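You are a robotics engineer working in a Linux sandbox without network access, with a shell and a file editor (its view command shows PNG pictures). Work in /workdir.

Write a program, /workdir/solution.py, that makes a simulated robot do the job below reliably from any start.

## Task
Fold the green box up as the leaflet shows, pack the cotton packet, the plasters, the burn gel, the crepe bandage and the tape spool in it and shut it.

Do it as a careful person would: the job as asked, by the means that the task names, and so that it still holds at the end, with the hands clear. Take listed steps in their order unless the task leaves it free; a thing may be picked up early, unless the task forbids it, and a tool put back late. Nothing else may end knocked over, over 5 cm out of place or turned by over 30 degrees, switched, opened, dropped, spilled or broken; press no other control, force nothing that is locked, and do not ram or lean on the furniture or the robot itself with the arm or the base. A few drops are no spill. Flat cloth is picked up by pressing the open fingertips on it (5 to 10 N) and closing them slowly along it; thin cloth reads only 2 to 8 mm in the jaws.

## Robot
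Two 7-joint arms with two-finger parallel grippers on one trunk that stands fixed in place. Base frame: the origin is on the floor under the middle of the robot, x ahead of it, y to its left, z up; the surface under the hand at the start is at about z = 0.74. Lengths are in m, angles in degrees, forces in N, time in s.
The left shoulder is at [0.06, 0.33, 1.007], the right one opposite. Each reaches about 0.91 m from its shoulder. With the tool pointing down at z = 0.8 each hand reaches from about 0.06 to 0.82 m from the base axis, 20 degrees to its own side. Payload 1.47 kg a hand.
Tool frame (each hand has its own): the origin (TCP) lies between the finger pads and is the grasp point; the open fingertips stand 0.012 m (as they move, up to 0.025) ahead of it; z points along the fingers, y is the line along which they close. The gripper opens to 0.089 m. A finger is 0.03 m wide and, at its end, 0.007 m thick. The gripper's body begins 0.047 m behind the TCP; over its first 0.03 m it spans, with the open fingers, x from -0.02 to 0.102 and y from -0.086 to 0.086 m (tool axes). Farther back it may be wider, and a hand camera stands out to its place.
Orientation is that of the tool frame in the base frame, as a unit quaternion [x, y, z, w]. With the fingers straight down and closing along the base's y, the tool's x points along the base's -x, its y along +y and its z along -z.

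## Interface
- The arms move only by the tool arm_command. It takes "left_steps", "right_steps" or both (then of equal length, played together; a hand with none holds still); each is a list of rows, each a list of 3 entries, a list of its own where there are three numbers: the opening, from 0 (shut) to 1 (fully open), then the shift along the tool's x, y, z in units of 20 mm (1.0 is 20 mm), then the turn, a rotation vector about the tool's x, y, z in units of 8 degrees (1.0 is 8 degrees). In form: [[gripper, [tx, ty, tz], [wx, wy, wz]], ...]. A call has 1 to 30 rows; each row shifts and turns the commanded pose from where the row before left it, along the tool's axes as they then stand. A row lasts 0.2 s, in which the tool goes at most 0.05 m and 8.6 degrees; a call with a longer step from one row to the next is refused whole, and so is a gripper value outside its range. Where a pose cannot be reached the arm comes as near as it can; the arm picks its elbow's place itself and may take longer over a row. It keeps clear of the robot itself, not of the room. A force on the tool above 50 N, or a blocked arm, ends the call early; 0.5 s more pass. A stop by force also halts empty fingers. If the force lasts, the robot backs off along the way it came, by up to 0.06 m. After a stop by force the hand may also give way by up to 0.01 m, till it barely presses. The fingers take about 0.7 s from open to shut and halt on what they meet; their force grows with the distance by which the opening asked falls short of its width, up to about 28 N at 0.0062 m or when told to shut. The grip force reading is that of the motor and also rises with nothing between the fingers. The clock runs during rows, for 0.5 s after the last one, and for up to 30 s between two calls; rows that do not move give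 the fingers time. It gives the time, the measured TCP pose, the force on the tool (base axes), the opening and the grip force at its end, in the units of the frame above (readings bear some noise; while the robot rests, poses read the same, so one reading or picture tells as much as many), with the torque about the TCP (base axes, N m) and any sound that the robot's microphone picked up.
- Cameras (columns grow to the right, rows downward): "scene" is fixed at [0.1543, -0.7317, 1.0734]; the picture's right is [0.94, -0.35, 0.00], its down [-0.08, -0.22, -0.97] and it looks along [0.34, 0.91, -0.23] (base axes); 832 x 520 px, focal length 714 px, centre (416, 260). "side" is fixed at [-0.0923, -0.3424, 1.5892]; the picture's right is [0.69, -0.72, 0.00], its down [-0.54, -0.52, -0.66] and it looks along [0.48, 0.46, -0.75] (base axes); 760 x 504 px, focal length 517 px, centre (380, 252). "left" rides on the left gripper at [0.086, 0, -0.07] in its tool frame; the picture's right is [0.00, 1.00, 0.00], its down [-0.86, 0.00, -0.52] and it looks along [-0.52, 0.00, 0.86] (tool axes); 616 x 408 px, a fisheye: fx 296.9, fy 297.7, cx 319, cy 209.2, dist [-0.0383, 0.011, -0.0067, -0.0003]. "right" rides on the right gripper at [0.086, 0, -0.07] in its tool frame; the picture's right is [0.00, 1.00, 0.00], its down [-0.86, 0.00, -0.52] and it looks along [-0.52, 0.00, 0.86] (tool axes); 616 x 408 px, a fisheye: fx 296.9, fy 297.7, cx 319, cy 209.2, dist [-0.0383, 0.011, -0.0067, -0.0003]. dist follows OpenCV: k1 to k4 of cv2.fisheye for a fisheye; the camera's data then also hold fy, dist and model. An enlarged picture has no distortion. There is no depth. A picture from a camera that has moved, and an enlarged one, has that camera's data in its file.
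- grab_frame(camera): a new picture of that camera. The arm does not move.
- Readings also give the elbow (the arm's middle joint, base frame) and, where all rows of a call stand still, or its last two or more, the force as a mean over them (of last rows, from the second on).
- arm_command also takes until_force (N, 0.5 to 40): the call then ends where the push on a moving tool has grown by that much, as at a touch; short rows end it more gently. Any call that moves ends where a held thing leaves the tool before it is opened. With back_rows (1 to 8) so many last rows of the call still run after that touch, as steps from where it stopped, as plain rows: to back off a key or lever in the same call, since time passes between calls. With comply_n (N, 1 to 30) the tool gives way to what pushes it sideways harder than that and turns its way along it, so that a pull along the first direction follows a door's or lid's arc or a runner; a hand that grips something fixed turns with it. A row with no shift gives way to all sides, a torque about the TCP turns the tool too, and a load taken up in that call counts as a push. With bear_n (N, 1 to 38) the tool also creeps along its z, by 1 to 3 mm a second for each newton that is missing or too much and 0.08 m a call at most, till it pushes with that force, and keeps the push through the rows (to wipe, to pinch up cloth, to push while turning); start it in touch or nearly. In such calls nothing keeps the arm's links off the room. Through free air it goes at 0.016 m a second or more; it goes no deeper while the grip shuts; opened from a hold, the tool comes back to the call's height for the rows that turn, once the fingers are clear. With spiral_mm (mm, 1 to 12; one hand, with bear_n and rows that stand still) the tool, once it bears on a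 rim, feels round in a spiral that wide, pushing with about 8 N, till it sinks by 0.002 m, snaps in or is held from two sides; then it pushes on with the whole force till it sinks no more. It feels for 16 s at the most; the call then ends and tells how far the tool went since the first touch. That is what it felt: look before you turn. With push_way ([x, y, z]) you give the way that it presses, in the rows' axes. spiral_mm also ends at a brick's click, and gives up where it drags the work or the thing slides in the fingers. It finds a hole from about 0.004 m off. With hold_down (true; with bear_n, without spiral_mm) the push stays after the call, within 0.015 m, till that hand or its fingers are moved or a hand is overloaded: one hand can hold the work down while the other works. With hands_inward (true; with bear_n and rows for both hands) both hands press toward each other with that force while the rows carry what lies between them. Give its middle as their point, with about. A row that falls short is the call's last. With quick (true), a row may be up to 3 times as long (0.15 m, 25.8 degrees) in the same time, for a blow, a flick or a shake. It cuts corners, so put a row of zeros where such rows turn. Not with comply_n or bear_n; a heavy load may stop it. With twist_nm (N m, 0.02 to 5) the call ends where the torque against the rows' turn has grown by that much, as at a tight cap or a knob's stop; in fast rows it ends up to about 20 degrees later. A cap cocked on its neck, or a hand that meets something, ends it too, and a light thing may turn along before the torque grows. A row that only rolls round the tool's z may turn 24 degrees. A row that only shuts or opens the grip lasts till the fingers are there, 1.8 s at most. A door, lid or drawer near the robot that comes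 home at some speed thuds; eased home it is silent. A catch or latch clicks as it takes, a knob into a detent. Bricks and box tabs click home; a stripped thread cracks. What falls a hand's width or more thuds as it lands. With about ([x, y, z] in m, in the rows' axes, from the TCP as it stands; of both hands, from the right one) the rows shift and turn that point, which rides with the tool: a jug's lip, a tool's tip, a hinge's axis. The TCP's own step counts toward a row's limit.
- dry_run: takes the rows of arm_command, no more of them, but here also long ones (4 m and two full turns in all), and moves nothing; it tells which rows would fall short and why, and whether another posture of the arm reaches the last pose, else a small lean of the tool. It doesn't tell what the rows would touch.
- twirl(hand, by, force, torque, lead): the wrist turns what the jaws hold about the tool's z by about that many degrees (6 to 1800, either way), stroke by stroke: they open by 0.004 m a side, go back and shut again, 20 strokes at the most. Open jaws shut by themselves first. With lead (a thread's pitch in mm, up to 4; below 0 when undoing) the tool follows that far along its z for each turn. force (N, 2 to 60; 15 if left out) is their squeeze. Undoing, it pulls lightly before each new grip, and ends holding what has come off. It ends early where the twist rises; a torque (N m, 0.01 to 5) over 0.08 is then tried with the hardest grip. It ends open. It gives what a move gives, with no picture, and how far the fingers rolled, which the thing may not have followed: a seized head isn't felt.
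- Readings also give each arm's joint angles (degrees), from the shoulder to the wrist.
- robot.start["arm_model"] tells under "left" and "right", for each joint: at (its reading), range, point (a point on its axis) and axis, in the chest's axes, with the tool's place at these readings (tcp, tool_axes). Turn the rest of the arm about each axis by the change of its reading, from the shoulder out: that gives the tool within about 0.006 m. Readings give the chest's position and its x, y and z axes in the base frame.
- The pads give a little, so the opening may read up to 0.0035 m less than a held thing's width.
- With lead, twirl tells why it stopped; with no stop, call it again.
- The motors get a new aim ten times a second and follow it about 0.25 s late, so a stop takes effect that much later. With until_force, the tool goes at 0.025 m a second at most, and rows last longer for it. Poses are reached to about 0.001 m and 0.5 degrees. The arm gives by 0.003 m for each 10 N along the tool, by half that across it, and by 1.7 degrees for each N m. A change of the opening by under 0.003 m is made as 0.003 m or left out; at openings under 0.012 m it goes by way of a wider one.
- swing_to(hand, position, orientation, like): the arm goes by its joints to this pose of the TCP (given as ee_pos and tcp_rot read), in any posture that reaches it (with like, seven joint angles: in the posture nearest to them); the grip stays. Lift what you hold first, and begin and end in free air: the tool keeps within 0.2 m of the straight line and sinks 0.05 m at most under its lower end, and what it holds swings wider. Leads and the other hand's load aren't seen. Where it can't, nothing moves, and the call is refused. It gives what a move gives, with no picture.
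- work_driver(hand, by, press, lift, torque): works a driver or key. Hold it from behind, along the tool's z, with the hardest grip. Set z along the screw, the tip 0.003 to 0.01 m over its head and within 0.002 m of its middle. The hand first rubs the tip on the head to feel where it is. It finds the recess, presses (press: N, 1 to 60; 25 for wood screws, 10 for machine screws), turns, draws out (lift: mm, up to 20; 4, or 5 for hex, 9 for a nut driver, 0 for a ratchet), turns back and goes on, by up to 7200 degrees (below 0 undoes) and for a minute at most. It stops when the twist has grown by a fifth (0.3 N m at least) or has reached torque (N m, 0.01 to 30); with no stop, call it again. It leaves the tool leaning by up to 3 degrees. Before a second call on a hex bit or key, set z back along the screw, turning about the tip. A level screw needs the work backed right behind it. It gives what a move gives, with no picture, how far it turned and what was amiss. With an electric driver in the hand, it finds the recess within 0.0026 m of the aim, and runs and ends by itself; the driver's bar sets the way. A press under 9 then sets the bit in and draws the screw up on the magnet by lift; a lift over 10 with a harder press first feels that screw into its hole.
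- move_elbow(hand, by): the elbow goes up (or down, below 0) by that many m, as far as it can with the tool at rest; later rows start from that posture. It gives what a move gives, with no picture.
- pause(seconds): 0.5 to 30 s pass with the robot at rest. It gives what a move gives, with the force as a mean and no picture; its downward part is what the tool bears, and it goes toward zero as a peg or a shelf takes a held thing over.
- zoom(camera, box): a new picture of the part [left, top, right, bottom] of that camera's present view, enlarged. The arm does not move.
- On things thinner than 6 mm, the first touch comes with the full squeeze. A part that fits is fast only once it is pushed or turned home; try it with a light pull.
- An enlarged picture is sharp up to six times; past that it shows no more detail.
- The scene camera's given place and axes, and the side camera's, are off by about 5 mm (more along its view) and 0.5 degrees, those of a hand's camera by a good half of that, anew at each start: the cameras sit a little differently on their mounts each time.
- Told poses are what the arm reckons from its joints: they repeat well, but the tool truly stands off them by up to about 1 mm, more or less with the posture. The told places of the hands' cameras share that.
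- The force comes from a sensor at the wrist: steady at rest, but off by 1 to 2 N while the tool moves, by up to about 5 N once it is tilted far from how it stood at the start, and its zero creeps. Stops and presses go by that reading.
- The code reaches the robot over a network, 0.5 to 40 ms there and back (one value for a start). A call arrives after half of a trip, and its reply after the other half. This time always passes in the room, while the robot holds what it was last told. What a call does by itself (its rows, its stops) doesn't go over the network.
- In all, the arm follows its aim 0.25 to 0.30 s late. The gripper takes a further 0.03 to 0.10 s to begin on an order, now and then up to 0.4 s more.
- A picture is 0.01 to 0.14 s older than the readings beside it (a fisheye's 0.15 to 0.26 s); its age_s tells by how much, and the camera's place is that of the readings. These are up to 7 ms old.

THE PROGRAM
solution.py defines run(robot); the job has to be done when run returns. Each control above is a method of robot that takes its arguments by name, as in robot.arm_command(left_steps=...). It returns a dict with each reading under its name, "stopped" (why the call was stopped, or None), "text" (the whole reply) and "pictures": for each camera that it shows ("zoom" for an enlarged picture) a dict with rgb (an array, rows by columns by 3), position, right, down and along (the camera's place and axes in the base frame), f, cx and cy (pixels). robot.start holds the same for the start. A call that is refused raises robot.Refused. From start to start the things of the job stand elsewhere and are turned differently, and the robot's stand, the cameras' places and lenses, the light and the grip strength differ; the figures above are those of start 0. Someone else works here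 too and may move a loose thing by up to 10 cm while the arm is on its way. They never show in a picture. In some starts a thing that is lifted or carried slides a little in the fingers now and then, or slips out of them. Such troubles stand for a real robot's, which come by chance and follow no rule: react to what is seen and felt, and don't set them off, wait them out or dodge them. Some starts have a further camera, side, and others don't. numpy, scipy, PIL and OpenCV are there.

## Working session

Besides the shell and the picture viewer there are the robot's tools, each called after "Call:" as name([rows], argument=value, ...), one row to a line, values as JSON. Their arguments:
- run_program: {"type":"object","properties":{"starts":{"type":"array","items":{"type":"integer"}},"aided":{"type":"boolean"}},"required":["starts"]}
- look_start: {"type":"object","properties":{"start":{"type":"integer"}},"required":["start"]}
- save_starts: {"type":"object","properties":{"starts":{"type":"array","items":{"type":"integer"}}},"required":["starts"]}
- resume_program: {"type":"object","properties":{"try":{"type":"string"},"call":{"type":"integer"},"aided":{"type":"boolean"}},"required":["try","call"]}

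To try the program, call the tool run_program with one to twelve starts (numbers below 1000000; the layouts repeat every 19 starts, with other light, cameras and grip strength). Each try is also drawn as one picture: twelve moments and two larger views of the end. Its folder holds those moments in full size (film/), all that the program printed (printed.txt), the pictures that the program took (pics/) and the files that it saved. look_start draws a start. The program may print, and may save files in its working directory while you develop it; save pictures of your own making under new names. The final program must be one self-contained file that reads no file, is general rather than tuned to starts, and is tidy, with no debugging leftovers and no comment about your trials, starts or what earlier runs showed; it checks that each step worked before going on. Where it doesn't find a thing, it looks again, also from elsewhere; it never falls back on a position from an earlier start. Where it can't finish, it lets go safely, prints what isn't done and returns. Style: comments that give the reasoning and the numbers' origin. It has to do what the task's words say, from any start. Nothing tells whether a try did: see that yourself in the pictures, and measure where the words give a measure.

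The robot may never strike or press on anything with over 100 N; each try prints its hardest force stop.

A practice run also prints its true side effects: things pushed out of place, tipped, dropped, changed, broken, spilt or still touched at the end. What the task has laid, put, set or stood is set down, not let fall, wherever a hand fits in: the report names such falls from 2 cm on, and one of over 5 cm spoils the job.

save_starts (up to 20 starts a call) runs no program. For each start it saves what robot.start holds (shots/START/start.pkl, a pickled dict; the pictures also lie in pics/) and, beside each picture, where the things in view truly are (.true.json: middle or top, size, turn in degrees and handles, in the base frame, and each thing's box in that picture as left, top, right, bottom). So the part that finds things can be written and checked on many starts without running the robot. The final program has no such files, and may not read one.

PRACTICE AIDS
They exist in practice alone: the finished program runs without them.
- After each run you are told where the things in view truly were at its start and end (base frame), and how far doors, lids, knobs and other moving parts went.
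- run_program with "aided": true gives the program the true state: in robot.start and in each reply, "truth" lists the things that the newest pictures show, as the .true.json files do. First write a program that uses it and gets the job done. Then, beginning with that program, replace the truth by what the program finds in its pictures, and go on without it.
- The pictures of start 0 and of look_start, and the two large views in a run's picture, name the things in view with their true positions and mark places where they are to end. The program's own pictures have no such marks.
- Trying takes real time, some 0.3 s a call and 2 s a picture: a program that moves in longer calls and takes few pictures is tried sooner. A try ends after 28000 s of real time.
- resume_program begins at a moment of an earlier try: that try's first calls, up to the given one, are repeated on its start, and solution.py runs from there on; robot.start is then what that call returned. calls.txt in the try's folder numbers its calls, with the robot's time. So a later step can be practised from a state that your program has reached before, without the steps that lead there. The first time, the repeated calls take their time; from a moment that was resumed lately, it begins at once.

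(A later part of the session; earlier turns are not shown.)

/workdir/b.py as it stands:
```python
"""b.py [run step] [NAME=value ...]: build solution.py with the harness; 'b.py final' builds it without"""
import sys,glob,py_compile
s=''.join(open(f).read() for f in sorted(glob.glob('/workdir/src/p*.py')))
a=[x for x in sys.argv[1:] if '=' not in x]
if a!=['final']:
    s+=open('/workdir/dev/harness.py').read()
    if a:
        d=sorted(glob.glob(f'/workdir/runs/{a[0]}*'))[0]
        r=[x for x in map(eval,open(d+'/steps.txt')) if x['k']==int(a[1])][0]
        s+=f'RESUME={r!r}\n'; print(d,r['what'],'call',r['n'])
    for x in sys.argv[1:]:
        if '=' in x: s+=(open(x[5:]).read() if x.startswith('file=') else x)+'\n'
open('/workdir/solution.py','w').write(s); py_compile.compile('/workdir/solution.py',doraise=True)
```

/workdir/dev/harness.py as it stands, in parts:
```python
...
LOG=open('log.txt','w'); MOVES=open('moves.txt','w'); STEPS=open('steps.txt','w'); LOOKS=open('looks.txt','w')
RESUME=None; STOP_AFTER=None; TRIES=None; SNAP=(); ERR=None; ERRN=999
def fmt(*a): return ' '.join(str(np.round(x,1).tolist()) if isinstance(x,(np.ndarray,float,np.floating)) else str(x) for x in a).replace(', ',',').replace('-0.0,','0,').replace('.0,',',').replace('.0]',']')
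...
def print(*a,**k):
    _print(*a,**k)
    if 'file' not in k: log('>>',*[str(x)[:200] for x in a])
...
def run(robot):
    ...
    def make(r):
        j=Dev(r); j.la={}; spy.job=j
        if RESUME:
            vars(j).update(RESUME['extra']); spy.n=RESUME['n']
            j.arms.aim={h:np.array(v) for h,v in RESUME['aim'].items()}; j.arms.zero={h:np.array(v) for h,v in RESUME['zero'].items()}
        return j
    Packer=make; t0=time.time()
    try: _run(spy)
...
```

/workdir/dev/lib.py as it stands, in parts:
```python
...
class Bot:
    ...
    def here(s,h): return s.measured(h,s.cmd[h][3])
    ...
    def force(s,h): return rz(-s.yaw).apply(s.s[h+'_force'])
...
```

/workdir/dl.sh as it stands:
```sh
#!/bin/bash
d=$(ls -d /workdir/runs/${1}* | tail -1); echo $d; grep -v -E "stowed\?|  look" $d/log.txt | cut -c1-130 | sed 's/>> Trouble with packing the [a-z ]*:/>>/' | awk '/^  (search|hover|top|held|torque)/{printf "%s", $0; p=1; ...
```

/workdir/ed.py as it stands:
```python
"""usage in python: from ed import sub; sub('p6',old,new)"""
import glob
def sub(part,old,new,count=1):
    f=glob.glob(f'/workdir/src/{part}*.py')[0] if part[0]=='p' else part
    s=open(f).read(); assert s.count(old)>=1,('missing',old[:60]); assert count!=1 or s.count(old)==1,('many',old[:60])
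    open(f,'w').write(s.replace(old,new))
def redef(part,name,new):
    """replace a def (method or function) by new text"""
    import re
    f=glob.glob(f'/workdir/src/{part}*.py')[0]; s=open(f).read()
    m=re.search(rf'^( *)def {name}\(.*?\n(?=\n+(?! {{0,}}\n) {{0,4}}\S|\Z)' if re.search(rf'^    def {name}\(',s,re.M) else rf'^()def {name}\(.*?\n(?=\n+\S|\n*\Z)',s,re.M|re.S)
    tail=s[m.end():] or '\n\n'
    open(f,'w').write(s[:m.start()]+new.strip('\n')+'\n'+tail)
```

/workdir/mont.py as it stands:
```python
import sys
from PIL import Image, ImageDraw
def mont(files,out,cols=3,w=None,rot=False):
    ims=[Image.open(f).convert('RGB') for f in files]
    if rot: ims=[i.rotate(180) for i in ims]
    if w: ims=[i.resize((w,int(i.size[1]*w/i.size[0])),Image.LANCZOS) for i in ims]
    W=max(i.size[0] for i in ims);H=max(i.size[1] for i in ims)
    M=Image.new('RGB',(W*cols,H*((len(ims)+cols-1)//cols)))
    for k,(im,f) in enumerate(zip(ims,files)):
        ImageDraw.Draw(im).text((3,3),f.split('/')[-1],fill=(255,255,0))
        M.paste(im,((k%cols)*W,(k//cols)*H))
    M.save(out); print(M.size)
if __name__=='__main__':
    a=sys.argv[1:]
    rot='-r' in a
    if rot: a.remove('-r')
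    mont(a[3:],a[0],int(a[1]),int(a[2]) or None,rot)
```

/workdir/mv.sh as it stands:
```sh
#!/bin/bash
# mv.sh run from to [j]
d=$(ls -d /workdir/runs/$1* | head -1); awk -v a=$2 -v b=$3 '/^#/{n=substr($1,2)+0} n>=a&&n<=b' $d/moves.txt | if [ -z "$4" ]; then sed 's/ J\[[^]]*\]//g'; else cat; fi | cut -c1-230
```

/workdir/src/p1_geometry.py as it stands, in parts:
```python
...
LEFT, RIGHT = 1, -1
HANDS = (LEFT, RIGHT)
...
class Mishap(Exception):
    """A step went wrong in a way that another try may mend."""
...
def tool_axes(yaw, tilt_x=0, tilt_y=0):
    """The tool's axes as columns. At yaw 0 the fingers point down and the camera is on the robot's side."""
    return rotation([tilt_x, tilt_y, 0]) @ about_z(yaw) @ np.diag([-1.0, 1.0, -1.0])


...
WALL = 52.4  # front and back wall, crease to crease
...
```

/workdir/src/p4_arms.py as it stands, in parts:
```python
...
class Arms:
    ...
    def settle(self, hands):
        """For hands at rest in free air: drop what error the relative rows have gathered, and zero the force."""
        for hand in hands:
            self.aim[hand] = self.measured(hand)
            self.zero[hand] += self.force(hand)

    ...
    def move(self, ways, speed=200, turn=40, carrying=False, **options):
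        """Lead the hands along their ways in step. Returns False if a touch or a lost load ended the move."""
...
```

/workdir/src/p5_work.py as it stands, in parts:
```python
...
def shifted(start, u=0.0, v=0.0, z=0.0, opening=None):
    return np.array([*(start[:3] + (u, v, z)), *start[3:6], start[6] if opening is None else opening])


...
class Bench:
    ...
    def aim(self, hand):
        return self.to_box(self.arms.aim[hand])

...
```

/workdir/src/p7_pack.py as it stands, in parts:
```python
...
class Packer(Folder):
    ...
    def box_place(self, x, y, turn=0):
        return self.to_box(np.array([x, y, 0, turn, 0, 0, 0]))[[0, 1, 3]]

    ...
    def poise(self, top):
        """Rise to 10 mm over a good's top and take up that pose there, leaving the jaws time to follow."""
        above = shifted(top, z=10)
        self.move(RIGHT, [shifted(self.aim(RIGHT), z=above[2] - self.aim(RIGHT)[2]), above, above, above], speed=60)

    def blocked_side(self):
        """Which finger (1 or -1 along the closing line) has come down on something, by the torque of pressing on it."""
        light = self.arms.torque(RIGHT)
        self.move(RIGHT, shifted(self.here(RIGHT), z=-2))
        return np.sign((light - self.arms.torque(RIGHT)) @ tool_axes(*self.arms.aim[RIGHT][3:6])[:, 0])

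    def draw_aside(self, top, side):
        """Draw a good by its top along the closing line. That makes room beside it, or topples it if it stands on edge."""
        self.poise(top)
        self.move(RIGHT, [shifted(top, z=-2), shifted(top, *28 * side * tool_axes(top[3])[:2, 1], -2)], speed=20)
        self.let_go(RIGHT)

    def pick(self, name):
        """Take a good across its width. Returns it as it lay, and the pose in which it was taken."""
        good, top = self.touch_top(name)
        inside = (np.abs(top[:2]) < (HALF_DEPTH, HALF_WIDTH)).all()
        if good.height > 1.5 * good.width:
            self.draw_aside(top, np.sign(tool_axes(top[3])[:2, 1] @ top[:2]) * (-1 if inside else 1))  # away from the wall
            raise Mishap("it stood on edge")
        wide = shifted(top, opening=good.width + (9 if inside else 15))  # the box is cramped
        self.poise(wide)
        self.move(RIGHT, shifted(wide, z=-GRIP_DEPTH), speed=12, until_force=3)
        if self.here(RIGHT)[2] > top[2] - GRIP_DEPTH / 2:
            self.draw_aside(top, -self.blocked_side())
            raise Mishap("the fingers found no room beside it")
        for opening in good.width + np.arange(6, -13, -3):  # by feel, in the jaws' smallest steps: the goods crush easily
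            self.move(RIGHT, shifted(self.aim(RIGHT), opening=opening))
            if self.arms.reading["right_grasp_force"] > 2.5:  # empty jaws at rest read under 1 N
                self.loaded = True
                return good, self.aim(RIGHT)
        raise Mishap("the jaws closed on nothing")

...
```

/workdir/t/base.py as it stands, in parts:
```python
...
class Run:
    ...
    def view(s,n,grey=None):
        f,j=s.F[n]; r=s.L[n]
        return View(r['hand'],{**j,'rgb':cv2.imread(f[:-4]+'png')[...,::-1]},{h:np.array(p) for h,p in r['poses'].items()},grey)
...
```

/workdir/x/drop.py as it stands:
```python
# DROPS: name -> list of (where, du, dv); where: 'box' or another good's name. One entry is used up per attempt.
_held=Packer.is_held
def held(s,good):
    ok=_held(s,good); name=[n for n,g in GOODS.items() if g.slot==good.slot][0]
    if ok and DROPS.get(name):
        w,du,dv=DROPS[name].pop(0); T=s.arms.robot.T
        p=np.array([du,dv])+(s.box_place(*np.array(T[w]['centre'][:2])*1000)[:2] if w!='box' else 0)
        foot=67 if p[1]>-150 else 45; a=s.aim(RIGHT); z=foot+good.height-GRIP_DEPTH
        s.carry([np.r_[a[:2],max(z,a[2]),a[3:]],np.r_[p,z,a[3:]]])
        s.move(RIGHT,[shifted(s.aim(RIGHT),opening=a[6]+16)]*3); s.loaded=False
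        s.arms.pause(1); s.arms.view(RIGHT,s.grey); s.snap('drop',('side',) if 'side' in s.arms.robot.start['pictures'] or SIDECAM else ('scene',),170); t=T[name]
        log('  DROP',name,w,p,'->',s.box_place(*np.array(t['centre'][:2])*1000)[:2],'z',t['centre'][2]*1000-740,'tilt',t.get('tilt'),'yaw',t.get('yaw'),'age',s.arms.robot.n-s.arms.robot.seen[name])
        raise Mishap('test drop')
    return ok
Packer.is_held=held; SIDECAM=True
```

Call:
resume_program(try="runs/093_start17", call=353, aided=true)

```text
start 17: the program ran to its end; ended at 1059 s after 365 calls; force stops 0; side effects: aid bandage was dropped, not set down; crepe bandage was let fall 5 cm into its place; picture: runs/105_start17/film.png
truly, at the start (base frame, m): green box middle [0.406, 0.213, 0.741], turned -92.0 degrees; cotton packet middle [0.473, -0.077, 0.761], turned -86.0 degrees; green box inside top [0.408, 0.213, 0.743], turned -92.0 degrees; plasters middle [0.385, -0.161, 0.759], turned -100.0 degrees; burn gel middle [0.28, -0.105, 0.76], turned -90.0 degrees; crepe bandage middle [0.466, -0.173, 0.761], turned -94.0 degrees; tape spool middle [0.377, -0.062, 0.758], turned -94.0 degrees; goods board middle [0.378, -0.112, 0.744], turned -94.0 degrees; green box front wall middle [0.303, 0.217, 0.741], turned to -0.0 degrees (shut 90.0, open 0.0); green box back wall middle [0.509, 0.21, 0.741], turned to -0.0 degrees (shut 90.0, open 0.0); green box left side middle [0.41, 0.336, 0.741], turned to 0.0 degrees (shut 90.0, open 0.0); green box wall top middle [0.273, 0.218, 0.741], turned to -0.0 degrees (shut 90.0, open 0.0); green box right side middle [0.402, 0.09, 0.741], turned to 0.0 degrees (shut 90.0, open 0.0); green box left front ear middle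 [0.308, 0.34, 0.741], turned to -0.0 degrees (shut 90.0, open 0.0); green box left back ear middle [0.513, 0.333, 0.741], turned to 0.0 degrees (shut 90.0, open 0.0); green box inner wall middle [0.244, 0.219, 0.741], turned to -0.0 degrees (shut 90.0, open 0.0)
truly, at the end (base frame, m): green box middle [0.39, 0.154, 0.741], turned -90.0 degrees; cotton packet middle [0.366, 0.208, 0.755], turned 1.0 degrees; green box inside top [0.392, 0.154, 0.743], turned -90.0 degrees; plasters middle [0.363, 0.091, 0.753], turned 0.0 degrees; burn gel middle [0.379, 0.148, 0.754], turned 10.0 degrees; crepe bandage middle [0.453, 0.165, 0.764], turned -78.0 degrees; tape spool middle [0.377, -0.062, 0.758], turned -94.0 degrees; green box left lid wing middle [0.555, 0.246, 0.836], turned to 90.2 degrees (shut 90.0, open 0.0); green box right lid wing middle [0.555, 0.063, 0.836], turned to 92.8 degrees (shut 90.0, open 0.0); green box left side middle [0.39, 0.25, 0.768], turned to 91.3 degrees (shut 90.0, open 0.0); green box left back ear middle [0.464, 0.221, 0.767], turned to 88.0 degrees (shut 90.0, open 0.0); green box lid flap middle [0.62, 0.154, 0.884], turned to 56.9 degrees (shut 90.0, open 0.0); green box right side middle [0.39, 0.058, 0.768], turned to 90.7 degrees (shut 90.0, open 0.0); green box lid middle [0.565, 0.154, 0.818], turned to -0.5 degrees (shut 90.0, open 0.0); green box right back ear middle [0.463, 0.087, 0.768], turned to 89.4 degrees (shut 90.0, open 0.0); goods board middle [0.378, -0.112, 0.744], turned -94.0 degrees
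truly, parts that move: green box front wall turns from 90 (shut) to 0 (open) degrees: -0 at the start, -0 to 89.5 on the way, 89.5 at the end; green box back wall turns from 90 (shut) to 0 (open) degrees: -0 at the start, -0 to 38.2 on the way, 38.1 at the end; green box left side turns from 90 (shut) to 0 (open) degrees: 0 at the start, 0 to 91.4 on the way, 91.3 at the end; green box wall top turns from 90 (shut) to 0 (open) degrees: -0 at the start, -0 to 93.5 on the way, 93.5 at the end; green box right side turns from 90 (shut) to 0 (open) degrees: 0 at the start, 0 to 90.7 on the way, 90.7 at the end; green box left front ear turns from 90 (shut) to 0 (open) degrees: -0 at the start, -0 to -0 on the way, -0 at the end; green box left back ear turns from 90 (shut) to 0 (open) degrees: 0 at the start, 0 to 88.4 on the way, 88 at the end; green box inner wall turns from 90 (shut) to 0 (open) degrees: -0 at the start, -0 to 85.7 on the way, 85.7 at the end
Trouble with packing the cotton packet: test drop
Trouble with packing the crepe bandage: test drop
Trouble with packing the crepe bandage: it stood on edge
Trouble with packing the crepe bandage: it stood on edge
Trouble with packing the crepe bandage: it stood on edge
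Trouble with packing the crepe bandage: it stood on edge
Trouble with packing the crepe bandage: the jaws closed on nothing
Trouble with packing the crepe bandage: it stood on edge
Trouble with packing the crepe bandage: it stood on edge
Stopped: packing the crepe bandage failed. Not done: packing the crepe bandage; packing the tape spool; checking the packed goods; shutting the lid.
```

```bash
cd /workdir; ./dl.sh 105 | cut -c1-420 | tail -50
```

```text
/workdir/runs/105_start17
19 packing the cotton packet #353 t510
  search 76 [473.2,-77.5]  hover 78 [473.6,-77.5,-86.4] (51,24) 0.4  top 9.0 [473.5,-77.6] (51,24)  held 52 [-0.9,-0.3]
  DROP cotton packet box [-21,-86] -> [-22.5,-28.2] z 15.0 tilt 180 yaw 0.0 age 0
>> test drop
  search 89 [373.1,122]  hover 94 [369.4,126.3,-180.1] (51,24) 1.0  top 3.2 [369.3,126.1] (51,24)  held 72 [-2,-1.4]
20 packing the plasters #421 t594
  search 85 [384.4,-160.7]  hover 86 [384.9,-161,-100.3] (42,20) 0.4  top 9.6 [384.9,-161] (42,20)  held 57 [-1.5,-0.4]
21 making room for the burn gel #454 t640
22 packing the burn gel #470 t660
  search 78 [280.4,-104.5]  hover 81 [281.2,-104.9,-90] (28,22) 0.4  top 9.4 [281.2,-104.5] (28,22)  held 55 [1.1,-1.3]
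23 packing the crepe bandage #503 t706
  search 81 [467.2,-172.6]  hover 92 [466.8,-173.6,-190] (42,25) 1.0  top 9.2 [466.8,-173.6] (42,25)  held 69 [-0.9,-0.4]
  DROP crepe bandage box [42,-2] -> [61.1,8.7] z 24.0 tilt 90 yaw -76.0 age 0
>> test drop
  search 84 [457.5,152]  hover 78 [452,164.6,-190] (42,25) 1.0  top -0.8 [454.1,163.7] (25,42)
>> it stood on edge
  search 85 [458.5,152.6]  hover 78 [453.2,165.4,-190] (42,25) 1.0  top 2.5 [455.9,164.1] (25,42)
>> it stood on edge
  search 84 [458.8,151.8]  hover 78 [456,164,-74.7] (25,42) 1.0  top 2.5 [455.9,164.1] (25,42)
>> it stood on edge
  search 84 [459.8,152]  hover 78 [456.5,164.3,-74.4] (25,42) 1.0  top 2.7 [456.5,164.3] (25,42)
>> it stood on edge
  search 70 [443.8,154.8]  hover 77 [442.7,162.6,-190] (42,25) 1.0  top 19.5 [443.9,161.4] (42,25)
>> the jaws closed on nothing
  search 83 [458.1,151.9]  hover 78 [452.8,165.2,-190] (42,25) 1.0  top 2.4 [455.5,163.9] (25,42)
>> it stood on edge
  search 84 [458.5,152.1]  hover 78 [452.7,165.3,-190] (42,25) 1.0  top 2.7 [455.6,164.1] (25,42)
>> it stood on edge
>> Stopped: packing the crepe bandage failed. Not done: packing the crepe bandage; packing the tape spool; checking the packed goo
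end 716 real 415
  stowed? cotton packet 92 [-1.4,7.6,-179.9]
  stowed? plasters 80 [-1.5,-11.6,-0.7]
  stowed? burn gel 80 [0.2,0.5,9.7]
  stowed? crepe bandage 81 [17.9,-38.2,-78.1]
  stowed? tape spool 45 [-83.1,102.7,-190.3]
(1440, 318)
```

View /tmp/a.png

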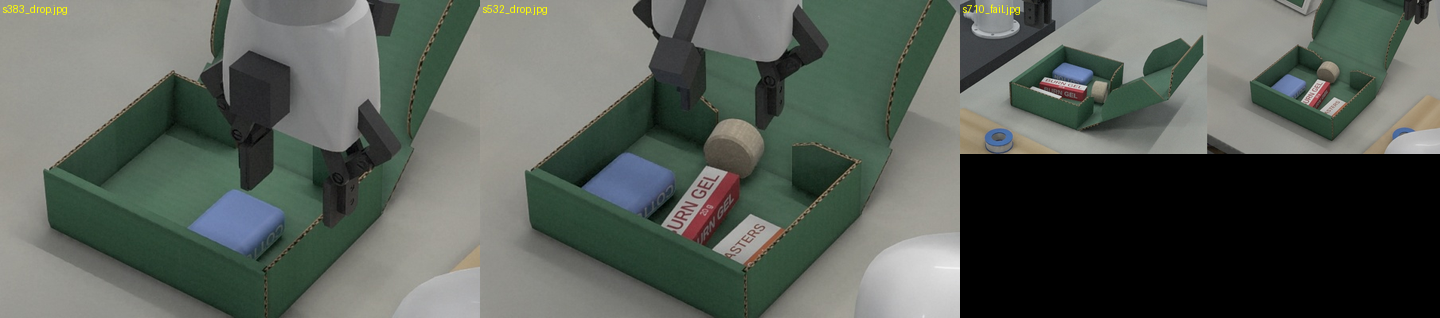

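```bash
cd /workdir; grep -n -E "^(CARD|WALL|HALF|LID|OPEN|TABLE)" src/p1_geometry.py; ./dl.sh 104 | cut -c1-300 | tail -40 | head -32; python3 - <<E
from ed import *
sub('p7','if good.height > 1.5 * good.width:','if good.height > WALL - 5:  # too tall for the lid')
E
python3 b.py 093_start17 19 STOP_AFTER=25 "SNAP=(25,)" file=x/drop.py "DROPS={'cotton packet':[('box',-21,-86)],'crepe bandage':[('box',42,-2)],'tape spool':[('box',43,-125)]}"
```

```text
21:OPEN = 89.0  # the jaws' full opening
22:TABLE = 740.0  # the table's height as told
103:CARD = 3.0  # the card's thickness
104:HALF_DEPTH, HALF_WIDTH = 77.0, 96.3  # the floor, from its middle to its creases
105:WALL = 52.4  # front and back wall, crease to crease
106:WALL_TOP, INNER_WALL = 7.3, 51.2
108:LID, WING_HINGE, WING, FLAP = 143.6, 91.7, 45.8, 46.2
109:LID_HINGE = HALF_DEPTH + WALL
23 packing the crepe bandage #570 t789
  search 81 [467.6,-172.4]  hover 91 [466.6,-173.6,-190] (42,25) 1.0  top 9.5 [467,-173.6]  held 71 [1,1.4]
  DROP crepe bandage box [42,-2] -> [48.2,-45.2] z 24.0 tilt 90 yaw 69.0 age 0
>> test drop
  search 71 [444.3,96.7]  hover 80 [440.3,111.3,-190] (42,25) 1.0  top 19.8 [444.4,109.8]
>> the fingers found no room beside it
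  search 76 [447.2,106]  hover 78 [444.4,122.2,-190] (42,25) 1.0  top 17.8 [447.6,120.9]  held 66 [-9.4,6.7]
>> it is not held well enough to go into its place
  search 74 [446.2,104]  hover 79 [443.1,120.4,-190] (42,25) 1.0  top 17.8 [446.1,119.1]  held 66 [-10.3,7.3]
>> it is not held well enough to go into its place
  search 74 [447.6,103.8]  hover 79 [444.6,119.7,-190] (42,25) 1.0  top 18.4 [447.8,118.3]  held 68 [-10.8,6.5]
>> it is not held well enough to go into its place
  search 75 [446.9,103]  hover 79 [444,119.6,-190] (42,25) 1.0  top 19.7 [447.9,118]  held 63 [-1.4,10.7]
>> it is not held well enough to go into its place
24 packing the tape spool #816 t1190
  search 66 [377.5,-61.7]  hover 95 [377.9,-62.1,-190] (48,18) 0.5  top 9.5 [377.9,-62.1]  held 55 [-1,1.5]
  DROP tape spool box [43,-98] -> [37.9,-108.7] z 24.0 tilt 90 yaw -1.0 age 0
>> test drop
  search 7 [426.4,38]  search 47 [353.9,209.5]  hover 46 [385.7,208.2,-190] (48,18) 0.5  hover 45 [386.3,208.3,-190] (48,18) 0.5  hover 45 [386.5,208.3,-190] (48,18) 0.5  search 0 [160.5,-379.8]  search 48 [357.2,207.3]  hover 45 [355,208.5,-190] (48,18) 0.5  hover 44 [353.8,209.2,-190] (48,18) 0.5 
>> it is nowhere to be seen
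  search 4 [427.4,38.2]  search 46 [353,209.7]  hover 45 [385.7,208,-190] (48,18) 0.5  hover 46 [353.7,208.7,-190] (48,18) 0.5  hover 46 [385.8,208.3,-190] (48,18) 0.5  search 0 [161.5,-379.1]  search 47 [358,207.4]  hover 46 [355.3,208.5,-190] (48,18) 0.5  hover 46 [355,208.3,-190] (48,18) 0.5  hov
>> it is nowhere to be seen
  search 4 [427,38.4]  search 47 [353,210.1]  hover 45 [386,208.6,-190] (48,18) 0.5  hover 45 [353.3,208.4,-190] (48,18) 0.5  hover 47 [355.5,208.1,-190] (48,18) 0.5  search 0 [159.3,-380]  search 49 [358.3,207.1]  hover 46 [355,208.2,-190] (48,18) 0.5  hover 45 [354.1,208.5,-190] (48,18) 0.5  hover
>> it is nowhere to be seen
  search 6 [425.8,38.3]  search 47 [352.9,210.3]  hover 45 [385.9,208.5,-190] (48,18) 0.5  hover 46 [353.8,208.1,-190] (48,18) 0.5  hover 45 [385.9,208.9,-190] (48,18) 0.5  search 0 [159.2,-379.8]  search 48 [356.7,207]  hover 46 [354.4,208.5,-190] (48,18) 0.5  hover 45 [354.1,208.4,-190] (48,18) 0.
>> it is nowhere to be seen
  search 5 [426.5,38.2]  search 47 [353.1,210.4]  hover 45 [385.8,208.4,-190] (48,18) 0.5  hover 46 [353.2,208.5,-190] (48,18) 0.5  hover 46 [355,208.1,-190] (48,18) 0.5  search 0 [160.3,-378.6]  search 46 [357.3,207.4]  hover 45 [355,208.5,-190] (48,18) 0.5  hover 45 [354,208.5,-190] (48,18) 0.5  h
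>> it is nowhere to be seen
  search 3 [426.9,39]  search 47 [353.7,210.1]  hover 45 [385.8,208.4,-190] (48,18) 0.5  hover 45 [386.2,208.3,-190] (48,18) 0.5  hover 45 [386.3,207.9,-190] (48,18) 0.5  search 0 [161,-379]  search 46 [386,207.6]  hover 46 [353.4,208.6,-190] (48,18) 0.5  hover 47 [385.3,208.2,-190] (48,18) 0.5  hov
>> it is nowhere to be seen
  search 4 [427.2,38.3]  search 47 [353.1,210.6]  hover 45 [354.8,208.5,-190] (48,18) 0.5  hover 45 [354.6,208.5,-190] (48,18) 0.5  hover 45 [354.2,208.6,-190] (48,18) 0.5  search 0 [160.2,-379.8]  search 48 [357,206.9]  hover 45 [354.5,208.5,-190] (48,18) 0.5  hover 46 [354.9,207.9,-190] (48,18) 0.
>> it is nowhere to be seen
/workdir/runs/093_start17 packing the cotton packet call 353
```

Call:
resume_program(try="runs/093_start17", call=353, aided=true)

```text
start 17: the program ran to its end; ended at 807 s after 210 calls; force stops 0; side effects: aid wool was dropped, not set down; cotton packet was let fall 5 cm into its place; picture: runs/106_start17/film.png
truly, at the start (base frame, m): green box middle [0.406, 0.213, 0.741], turned -92.0 degrees; cotton packet middle [0.473, -0.077, 0.761], turned -86.0 degrees; green box inside top [0.408, 0.213, 0.743], turned -92.0 degrees; plasters middle [0.385, -0.161, 0.759], turned -100.0 degrees; burn gel middle [0.28, -0.105, 0.76], turned -90.0 degrees; crepe bandage middle [0.466, -0.173, 0.761], turned -94.0 degrees; tape spool middle [0.377, -0.062, 0.758], turned -94.0 degrees; goods board middle [0.378, -0.112, 0.744], turned -94.0 degrees; green box front wall middle [0.303, 0.217, 0.741], turned to -0.0 degrees (shut 90.0, open 0.0); green box back wall middle [0.509, 0.21, 0.741], turned to -0.0 degrees (shut 90.0, open 0.0); green box left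 side middle [0.41, 0.336, 0.741], turned to 0.0 degrees (shut 90.0, open 0.0); green box wall top middle [0.273, 0.218, 0.741], turned to -0.0 degrees (shut 90.0, open 0.0); green box right side middle [0.402, 0.09, 0.741], turned to 0.0 degrees (shut 90.0, open 0.0); green box left front ear middle [0.308, 0.34, 0.741], turned to -0.0 degrees (shut 90.0, open 0.0); green box left back ear middle [0.513, 0.333, 0.741], turned to 0.0 degrees (shut 90.0, open 0.0); green box inner wall middle [0.244, 0.219, 0.741], turned to -0.0 degrees (shut 90.0, open 0.0)
truly, at the end (base frame, m): green box middle [0.391, 0.154, 0.741], turned -90.0 degrees; cotton packet middle [0.369, 0.079, 0.769], turned -1.0 degrees; green box inside top [0.392, 0.154, 0.743], turned -90.0 degrees; plasters middle [0.385, -0.161, 0.759], turned -100.0 degrees; burn gel middle [0.28, -0.105, 0.76], turned -90.0 degrees; crepe bandage middle [0.466, -0.173, 0.761], turned -94.0 degrees; tape spool middle [0.377, -0.062, 0.758], turned -94.0 degrees; green box left lid wing middle [0.556, 0.246, 0.836], turned to 90.2 degrees (shut 90.0, open 0.0); green box right lid wing middle [0.556, 0.063, 0.836], turned to 92.8 degrees (shut 90.0, open 0.0); green box left side middle [0.391, 0.25, 0.768], turned to 91.3 degrees (shut 90.0, open 0.0); green box left back ear middle [0.465, 0.221, 0.767], turned to 88.4 degrees (shut 90.0, open 0.0); green box lid flap middle [0.62, 0.154, 0.884], turned to 56.9 degrees (shut 90.0, open 0.0); green box right side middle [0.39, 0.058, 0.768], turned to 90.7 degrees (shut 90.0, open 0.0); green box lid middle [0.566, 0.154, 0.818], turned to -0.4 degrees (shut 90.0, open 0.0); green box right back ear middle [0.464, 0.087, 0.768], turned to 89.4 degrees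 (shut 90.0, open 0.0); goods board middle [0.378, -0.112, 0.744], turned -94.0 degrees
truly, parts that move: green box front wall turns from 90 (shut) to 0 (open) degrees: -0 at the start, -0 to 89.5 on the way, 89.5 at the end; green box back wall turns from 90 (shut) to 0 (open) degrees: -0 at the start, -0 to 38.2 on the way, 38.2 at the end; green box left side turns from 90 (shut) to 0 (open) degrees: 0 at the start, 0 to 91.4 on the way, 91.3 at the end; green box wall top turns from 90 (shut) to 0 (open) degrees: -0 at the start, -0 to 93.5 on the way, 93.5 at the end; green box right side turns from 90 (shut) to 0 (open) degrees: 0 at the start, 0 to 90.7 on the way, 90.7 at the end; green box left front ear turns from 90 (shut) to 0 (open) degrees: -0 at the start, -0 to -0 on the way, -0 at the end; green box left back ear turns from 90 (shut) to 0 (open) degrees: 0 at the start, 0 to 88.4 on the way, 88.4 at the end; green box inner wall turns from 90 (shut) to 0 (open) degrees: -0 at the start, -0 to 85.7 on the way, 85.7 at the end
Trouble with packing the cotton packet: test drop
Trouble with packing the cotton packet: it stood on edge
Trouble with packing the cotton packet: it stood on edge
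Trouble with packing the cotton packet: it stood on edge
Trouble with packing the cotton packet: it stood on edge
Trouble with packing the cotton packet: it stood on edge
Trouble with packing the cotton packet: it stood on edge
Trouble with packing the cotton packet: it stood on edge
Stopped: packing the cotton packet failed. Not done: packing the cotton packet; packing the plasters; making room for the burn gel; packing the burn gel; packing the crepe bandage; packing the tape spool; checking the packed goods; shutting the lid.
```

```bash
cd /workdir; ./dl.sh 106 | cut -c1-420 | tail -n +14
```

```text
  search 90 [370.1,80.9]  hover 81 [368.5,80.4,-1.2] (24,51) 1.0  top 2.5 [368.5,80.3] (24,51)
>> it stood on edge
  search 88 [370,79.3]  hover 81 [368.7,78.7,-1.2] (24,51) 1.0  top 4.0 [368.7,78.7] (24,51)
>> it stood on edge
  search 89 [369.3,79.2]  hover 81 [368.2,78.6,-1.8] (24,51) 1.0  top 4.2 [368.6,78.6] (24,51)
>> it stood on edge
>> Stopped: packing the cotton packet failed. Not done: packing the cotton packet; packing the plasters; making room for the burn 
end 563 real 207
  stowed? cotton packet 84 [-3.8,-120.2,-179.6]
  stowed? cotton packet 81 [-4.3,-120.7,-180]
  stowed? cotton packet 77 [-4,-122.5,-180.2]
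  stowed? cotton packet 81 [-4.4,-123.1,-180.1]
(1440, 318)
```

View /tmp/a.png

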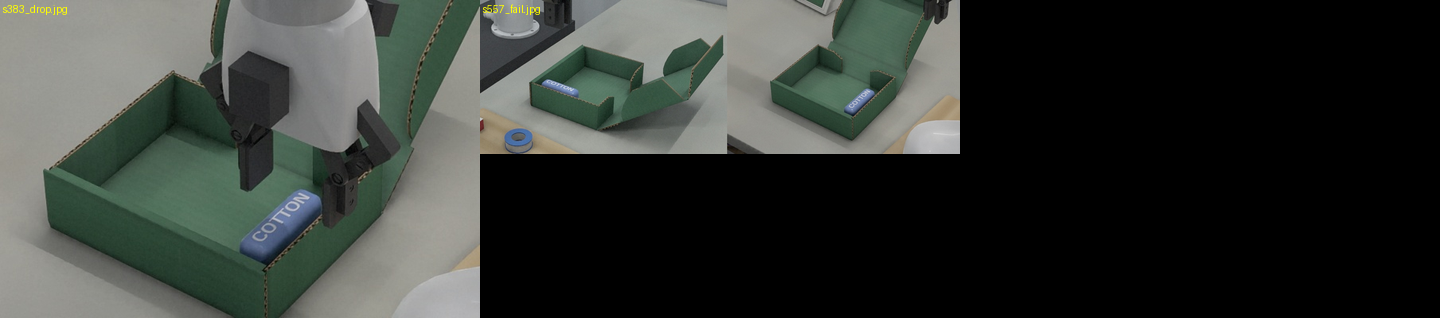

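```bash
cd /workdir; ./mv.sh 106 400 418 | cut -c1-150
```

```text
#400 567.6 R [-21.9,-72.8,54.7] F [0,0,0.5] g0.0/22.7 row 9 (right hand): the force on the tool changed by as muc
  top 3.7 [368.4,81.4] (24,51)
#401 569.2 R [-21.7,-72.9,64.6] F [0.3,0.1,0.1] g0.0/22.3 
#402 571.8 R [-21.7,-44.7,52.7] F [0.3,-0.5,0.3] g0.0/22.3 
#403 573.9 R [-21.8,-45.2,78.2] F [0.3,-0.3,0] g0.0/22.4 
>> Trouble with packing the cotton packet: it stood on edge
#404 574.7 L [-0.1,239.6,206.5] F [0.2,-0.3,0] g88.9/0.0 
#405 575.4 R [-21.8,-45.1,78.2] F [0.4,0.1,0.1] g11.9/0.1 
#406 576.6 L [-0.6,239.5,257.2] F [0.1,-0.4,-0.1] g88.9/0.1 
#407 579.0 R [-22.8,-45.3,257] F [0.3,0.1,-0.1] g11.9/0.1 
#408 581.0 L [49.1,136.2,257.3] F [-0.1,-0.2,-0.1] g88.9/0.0 
#409 582.9 R [50.1,-183.2,243.8] F [0.1,0.3,0.2] g11.9/0.1 
#410 584.5 R [61,-263.6,199.6] F [0.2,0,0.1] g88.9/0.0 
#411 586.1 R [61.4,-263.9,199.7] F [0.3,0,0.2] g88.9/0.1 
#412 589.4 L [-0.5,239.9,205.9] F [0.3,-0.3,0.2] g88.9/0.1 
#413 590.4 R [61.2,-263.4,200.9] F [0,-0.1,-0.3] g88.9/0.1 
  search 90 [369.5,82]
#416 594.1 R [-75.5,-72.6,98.9] F [0,0,0.3] g19.4/0.0 
  hover 81 [368,81.4,-181.3] (24,51) 1.0
```

```bash
cd /workdir; python3 - <<E
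from ed import *
sub('p7','def draw_aside(self, top, side):','def draw_aside(self, top, distance):')
sub('p7','[shifted(top, z=-2), shifted(top, *28 * side * tool_axes(top[3])[:2, 1], -2)]','[shifted(top, *way * tool_axes(top[3])[:2, 1], -2) for way in (0, 0, distance)]')
sub('p7','* (-1 if inside else 1))  # away','* (-50 if inside else 50))  # away')
sub('p7','self.draw_aside(top, -self.blocked_side())','self.draw_aside(top, -28 * self.blocked_side())')
E
grep -n "" runs/106_start17/calls.txt | sed -n '378,392p' | cut -c1-90; python3 b.py 093_start17 19 STOP_AFTER=25 "SNAP=(25,)" file=x/drop.py "DROPS={'crepe bandage':[('box',42,-2)],'tape spool':[('box',43,-125)]}"
```

```text
378:378 541.6 s arm_command
379:379 542.8 s arm_command
380:380 544.3 s pause
381:381 544.3 s grab_frame
382:382 544.4 s grab_frame
383:383 544.4 s zoom
384:384 545.4 s arm_command
385:385 546.1 s arm_command
386:386 547.3 s arm_command
387:387 549.6 s arm_command
388:388 551.3 s swing_to
389:389 552.3 s swing_to
390:390 553.7 s arm_command
391:391 554.6 s swing_to
392:392 557.8 s arm_command
/workdir/runs/093_start17 packing the cotton packet call 353
```

```bash
cd /workdir; python3 - <<E
s=open('dev/harness.py').read()
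s=s.replace("        return j\n","            if SETTLE: j.arms.settle(HANDS)\n        return j\n").replace("RESUME=None;","RESUME=None; SETTLE=False;")
open('dev/harness.py','w').write(s)
E
python3 b.py 093_start17 19 SETTLE=1 STOP_AFTER=25 "SNAP=(25,)" file=x/drop.py "DROPS={'crepe bandage':[('box',42,-2)],'tape spool':[('box',43,-125)]}"
```

```text
/workdir/runs/093_start17 packing the cotton packet call 353
```

Call:
resume_program(try="runs/106_start17", call=383, aided=true)

```text
start 17: the program ran to its end; ended at 838 s after 194 calls; force stops 0; side effects: aid wool was dropped, not set down; cotton packet was let fall 5 cm into its place; picture: runs/107_start17/film.png
truly, at the start (base frame, m): green box middle [0.406, 0.213, 0.741], turned -92.0 degrees; cotton packet middle [0.473, -0.077, 0.761], turned -86.0 degrees; green box inside top [0.408, 0.213, 0.743], turned -92.0 degrees; plasters middle [0.385, -0.161, 0.759], turned -100.0 degrees; burn gel middle [0.28, -0.105, 0.76], turned -90.0 degrees; crepe bandage middle [0.466, -0.173, 0.761], turned -94.0 degrees; tape spool middle [0.377, -0.062, 0.758], turned -94.0 degrees; goods board middle [0.378, -0.112, 0.744], turned -94.0 degrees; green box front wall middle [0.303, 0.217, 0.741], turned to -0.0 degrees (shut 90.0, open 0.0); green box back wall middle [0.509, 0.21, 0.741], turned to -0.0 degrees (shut 90.0, open 0.0); green box left side middle [0.41, 0.336, 0.741], turned to 0.0 degrees (shut 90.0, open 0.0); green box wall top middle [0.273, 0.218, 0.741], turned to -0.0 degrees (shut 90.0, open 0.0); green box right side middle [0.402, 0.09, 0.741], turned to 0.0 degrees (shut 90.0, open 0.0); green box left front ear middle [0.308, 0.34, 0.741], turned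 to -0.0 degrees (shut 90.0, open 0.0); green box left back ear middle [0.513, 0.333, 0.741], turned to 0.0 degrees (shut 90.0, open 0.0); green box inner wall middle [0.244, 0.219, 0.741], turned to -0.0 degrees (shut 90.0, open 0.0)
truly, at the end (base frame, m): green box middle [0.391, 0.154, 0.741], turned -90.0 degrees; cotton packet middle [0.369, 0.076, 0.769], turned -1.0 degrees; green box inside top [0.392, 0.154, 0.743], turned -90.0 degrees; plasters middle [0.385, -0.161, 0.759], turned -100.0 degrees; burn gel middle [0.28, -0.105, 0.76], turned -90.0 degrees; crepe bandage middle [0.466, -0.173, 0.761], turned -94.0 degrees; tape spool middle [0.377, -0.062, 0.758], turned -94.0 degrees; green box left lid wing middle [0.556, 0.246, 0.836], turned to 90.2 degrees (shut 90.0, open 0.0); green box right lid wing middle [0.556, 0.063, 0.836], turned to 92.8 degrees (shut 90.0, open 0.0); green box left side middle [0.391, 0.25, 0.768], turned to 91.3 degrees (shut 90.0, open 0.0); green box left back ear middle [0.465, 0.221, 0.767], turned to 88.4 degrees (shut 90.0, open 0.0); green box lid flap middle [0.62, 0.154, 0.884], turned to 56.9 degrees (shut 90.0, open 0.0); green box right side middle [0.39, 0.058, 0.768], turned to 90.7 degrees (shut 90.0, open 0.0); green box lid middle [0.566, 0.154, 0.818], turned to -0.4 degrees (shut 90.0, open 0.0); green box right back ear middle [0.464, 0.087, 0.768], turned to 89.4 degrees (shut 90.0, open 0.0); goods board middle [0.378, -0.112, 0.744], turned -94.0 degrees
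truly, parts that move: green box front wall turns from 90 (shut) to 0 (open) degrees: -0 at the start, -0 to 89.5 on the way, 89.5 at the end; green box back wall turns from 90 (shut) to 0 (open) degrees: -0 at the start, -0 to 38.2 on the way, 38.2 at the end; green box left side turns from 90 (shut) to 0 (open) degrees: 0 at the start, 0 to 91.4 on the way, 91.3 at the end; green box wall top turns from 90 (shut) to 0 (open) degrees: -0 at the start, -0 to 93.5 on the way, 93.5 at the end; green box right side turns from 90 (shut) to 0 (open) degrees: 0 at the start, 0 to 90.7 on the way, 90.7 at the end; green box left front ear turns from 90 (shut) to 0 (open) degrees: -0 at the start, -0 to -0 on the way, -0 at the end; green box left back ear turns from 90 (shut) to 0 (open) degrees: 0 at the start, 0 to 88.4 on the way, 88.4 at the end; green box inner wall turns from 90 (shut) to 0 (open) degrees: -0 at the start, -0 to 85.7 on the way, 85.7 at the end
Trouble with packing the cotton packet: it stood on edge
Trouble with packing the cotton packet: it stood on edge
Trouble with packing the cotton packet: it stood on edge
Trouble with packing the cotton packet: it stood on edge
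Trouble with packing the cotton packet: it stood on edge
Trouble with packing the cotton packet: it stood on edge
Trouble with packing the cotton packet: it stood on edge
Trouble with packing the cotton packet: it stood on edge
Stopped: packing the cotton packet failed. Not done: packing the cotton packet; packing the plasters; making room for the burn gel; packing the burn gel; packing the crepe bandage; packing the tape spool; checking the packed goods; shutting the lid.
```

```bash
cd /workdir; ./dl.sh 107 | cut -c1-320 | head -50
```

```text
/workdir/runs/107_start17
19 packing the cotton packet #353 t544
  search 91 [369.2,82]  hover 80 [368.1,81.2,-180.8] (24,51) 1.0  top 4.2 [368.4,81.1] (24,51)
>> it stood on edge
  search 91 [369.3,82.1]  hover 81 [368.2,81.6,-0.9] (24,51) 1.0  top 3.9 [368.2,81.5] (24,51)
>> it stood on edge
  search 91 [369.7,81.1]  hover 81 [368.2,79.9,-180.3] (24,51) 1.0  top 3.6 [368.4,80.1] (24,51)
>> it stood on edge
  search 90 [370,79.7]  hover 82 [368.5,78.8,-181] (24,51) 1.0  top 4.1 [368.7,78.8] (24,51)
>> it stood on edge
  search 89 [369.4,79.4]  hover 82 [368.4,78.4,-182] (24,51) 1.0  top 3.9 [368.8,78.4] (24,51)
>> it stood on edge
  search 87 [369.3,77.9]  hover 81 [368.2,77.1,-181.8] (24,51) 1.0  top 4.0 [368.6,77.1] (24,51)
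>> it stood on edge
  search 90 [370.1,77.8]  hover 81 [368.7,76.9,-181.4] (24,51) 1.0  top 4.0 [369.1,76.9] (24,51)
>> it stood on edge
  search 88 [370,78.1]  hover 80 [368.9,77.3,-181.3] (24,51) 1.0  top 4.3 [369.2,77.3] (24,51)
>> it stood on edge
>> Stopped: packing the cotton packet failed. Not done: packing the cotton packet; packing the plasters; making room for the burn 
end 547 real 203
  stowed? cotton packet 80 [-4.6,-122.6,-180.2]
  stowed? cotton packet 72 [-5.6,-124.4,-1.7]
  stowed? cotton packet 77 [-4.8,-124,-180.5]
  stowed? cotton packet 79 [-4,-123.8,-180.1]
(1440, 154)
```

View /tmp/a.png

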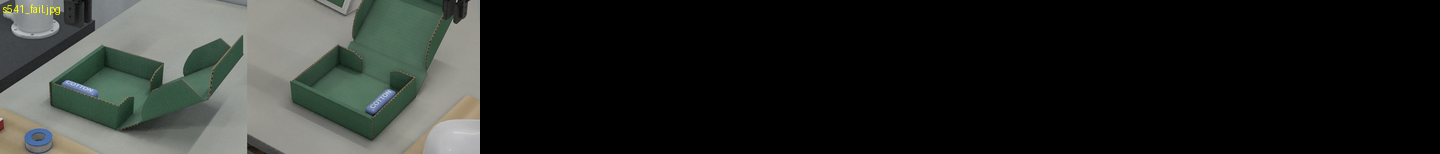

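```bash
cd /workdir; cat > x/topple.py <<E
def da(s,top,distance):
    s.poise(top)
    for w in np.linspace(0,distance,8):
        s.move(RIGHT,shifted(top,*w*tool_axes(top[3])[:2,1],-2),speed=20); s.arms.view(RIGHT,s.grey); t=s.arms.robot.T['cotton packet']
        print(fmt(w,s.here(RIGHT)[:3],s.force(RIGHT),s.box_place(*np.array(t['centre'][:2])*1000)[:2],t['centre'][2]*1000-740,t.get('tilt')))
    raise Done
Packer.draw_aside=da
E
python3 b.py 093_start17 19 SETTLE=1 STOP_AFTER=19 file=x/topple.py
```

```text
/workdir/runs/093_start17 packing the cotton packet call 353
```

Call:
resume_program(try="runs/106_start17", call=383, aided=true)

```text
start 17: the program ran to its end; ended at 569 s after 28 calls; force stops 0; side effects: aid wool was dropped, not set down; cotton packet was let fall 5 cm into its place; picture: runs/108_start17/film.png
truly, at the start (base frame, m): green box middle [0.406, 0.213, 0.741], turned -92.0 degrees; cotton packet middle [0.473, -0.077, 0.761], turned -86.0 degrees; green box inside top [0.408, 0.213, 0.743], turned -92.0 degrees; plasters middle [0.385, -0.161, 0.759], turned -100.0 degrees; burn gel middle [0.28, -0.105, 0.76], turned -90.0 degrees; crepe bandage middle [0.466, -0.173, 0.761], turned -94.0 degrees; tape spool middle [0.377, -0.062, 0.758], turned -94.0 degrees; goods board middle [0.378, -0.112, 0.744], turned -94.0 degrees; green box front wall middle [0.303, 0.217, 0.741], turned to -0.0 degrees (shut 90.0, open 0.0); green box back wall middle [0.509, 0.21, 0.741], turned to -0.0 degrees (shut 90.0, open 0.0); green box left side middle [0.41, 0.336, 0.741], turned to 0.0 degrees (shut 90.0, open 0.0); green box wall top middle [0.273, 0.218, 0.741], turned to -0.0 degrees (shut 90.0,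 open 0.0); green box right side middle [0.402, 0.09, 0.741], turned to 0.0 degrees (shut 90.0, open 0.0); green box left front ear middle [0.308, 0.34, 0.741], turned to -0.0 degrees (shut 90.0, open 0.0); green box left back ear middle [0.513, 0.333, 0.741], turned to 0.0 degrees (shut 90.0, open 0.0); green box inner wall middle [0.244, 0.219, 0.741], turned to -0.0 degrees (shut 90.0, open 0.0)
truly, at the end (base frame, m): green box middle [0.391, 0.154, 0.741], turned -90.0 degrees; cotton packet middle [0.368, 0.081, 0.769], turned -1.0 degrees; green box inside top [0.392, 0.154, 0.743], turned -90.0 degrees; plasters middle [0.385, -0.161, 0.759], turned -100.0 degrees; burn gel middle [0.28, -0.105, 0.76], turned -90.0 degrees; crepe bandage middle [0.466, -0.173, 0.761], turned -94.0 degrees; tape spool middle [0.377, -0.062, 0.758], turned -94.0 degrees; green box wall top middle [0.317, 0.154, 0.794], turned to 93.5 degrees (shut 90.0, open 0.0); green box inner wall middle [0.321, 0.154, 0.768], turned to 85.7 degrees (shut 90.0, open 0.0); green box front wall middle [0.314, 0.154, 0.768], turned to 89.5 degrees (shut 90.0, open 0.0); green box right front ear middle [0.317, 0.088, 0.768], turned to 89.6 degrees (shut 90.0, open 0.0); green box right side middle [0.39, 0.058, 0.768], turned to 90.7 degrees (shut 90.0, open 0.0); green box right back ear middle [0.464, 0.087, 0.768], turned to 89.4 degrees (shut 90.0, open 0.0); green box left side middle [0.391, 0.25, 0.768], turned to 91.4 degrees (shut 90.0, open 0.0); green box back wall middle [0.488, 0.154, 0.758], turned to 38.2 degrees (shut 90.0, open 0.0); green box left back ear middle [0.465, 0.221, 0.767], turned to 88.4 degrees (shut 90.0, open 0.0)
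truly, parts that move: green box front wall turns from 90 (shut) to 0 (open) degrees: -0 at the start, -0 to 89.5 on the way, 89.5 at the end; green box back wall turns from 90 (shut) to 0 (open) degrees: -0 at the start, -0 to 38.2 on the way, 38.2 at the end; green box left side turns from 90 (shut) to 0 (open) degrees: 0 at the start, 0 to 91.4 on the way, 91.4 at the end; green box wall top turns from 90 (shut) to 0 (open) degrees: -0 at the start, -0 to 93.5 on the way, 93.5 at the end; green box right side turns from 90 (shut) to 0 (open) degrees: 0 at the start, 0 to 90.7 on the way, 90.7 at the end; green box left front ear turns from 90 (shut) to 0 (open) degrees: -0 at the start, -0 to -0 on the way, -0 at the end; green box left back ear turns from 90 (shut) to 0 (open) degrees: 0 at the start, 0 to 88.4 on the way, 88.4 at the end; green box inner wall turns from 90 (shut) to 0 (open) degrees: -0 at the start, -0 to 85.7 on the way, 85.7 at the end
0.0 [-20.5,-72.5,54] [-0.8,-0.8,3.6] [-21,-72.9] 28.0 90
-7.1 [-20.2,-65.7,53.6] [0.4,0.4,0.3] [-21,-72.9] 28.0 90
-14.3 [-20.7,-58.1,53.5] [0.1,0.6,0.7] [-21,-72.9] 28.0 90
-21.4 [-20.1,-51.5,53.3] [0,0.2,0.1] [-21,-72.9] 29.0 90
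-28.6 [-19.6,-43.8,53.2] [0.1,0.1,0.1] [-21,-72.9] 29.0 90
-35.7 [-20.3,-36.5,52.9] [0,0.2,0.1] [-21,-72.9] 29.0 90
-42.9 [-19.6,-29.5,53.1] [0.2,0.1,0.3] [-21,-72.9] 29.0 90
-50.0 [-19.6,-23,53] [0.1,0.3,0.2] [-21,-72.9] 29.0 90
```

```bash
cd /workdir; python3 - <<E
from ed import *
sub('p7','''        if good.height > WALL - 5:  # too tall for the lid
            self.draw_aside(top, np.sign(tool_axes(top[3])[:2, 1] @ top[:2]) * (-50 if inside else 50))  # away from the wall
            raise Mishap("it stood on edge")
''','')
sub('p7','''            raise Mishap("the fingers found no room beside it")
''','''            raise Mishap("the fingers found no room beside it")
        if good.height > WALL - 5:  # on edge it is too tall for the lid: topple it, away from the nearest wall
            across = tool_axes(top[3])[:2, 1]
            self.move(RIGHT, shifted(self.aim(RIGHT), *across * np.sign(across @ top[:2]) * (-45 if inside else 45)), speed=40)
            raise Mishap("it stood on edge")
''')
sub('p7','"""Draw a good by its top along the closing line. That makes room beside it, or topples it if it stands on edge."""','"""Draw a good by its top along the closing line, to make room beside it."""')
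E
python3 b.py 093_start17 19 SETTLE=1 STOP_AFTER=25 "SNAP=(25,)" file=x/drop.py "DROPS={'crepe bandage':[('box',42,-2)],'tape spool':[('box',43,-125)]}"
```

```text
/workdir/runs/093_start17 packing the cotton packet call 353
```

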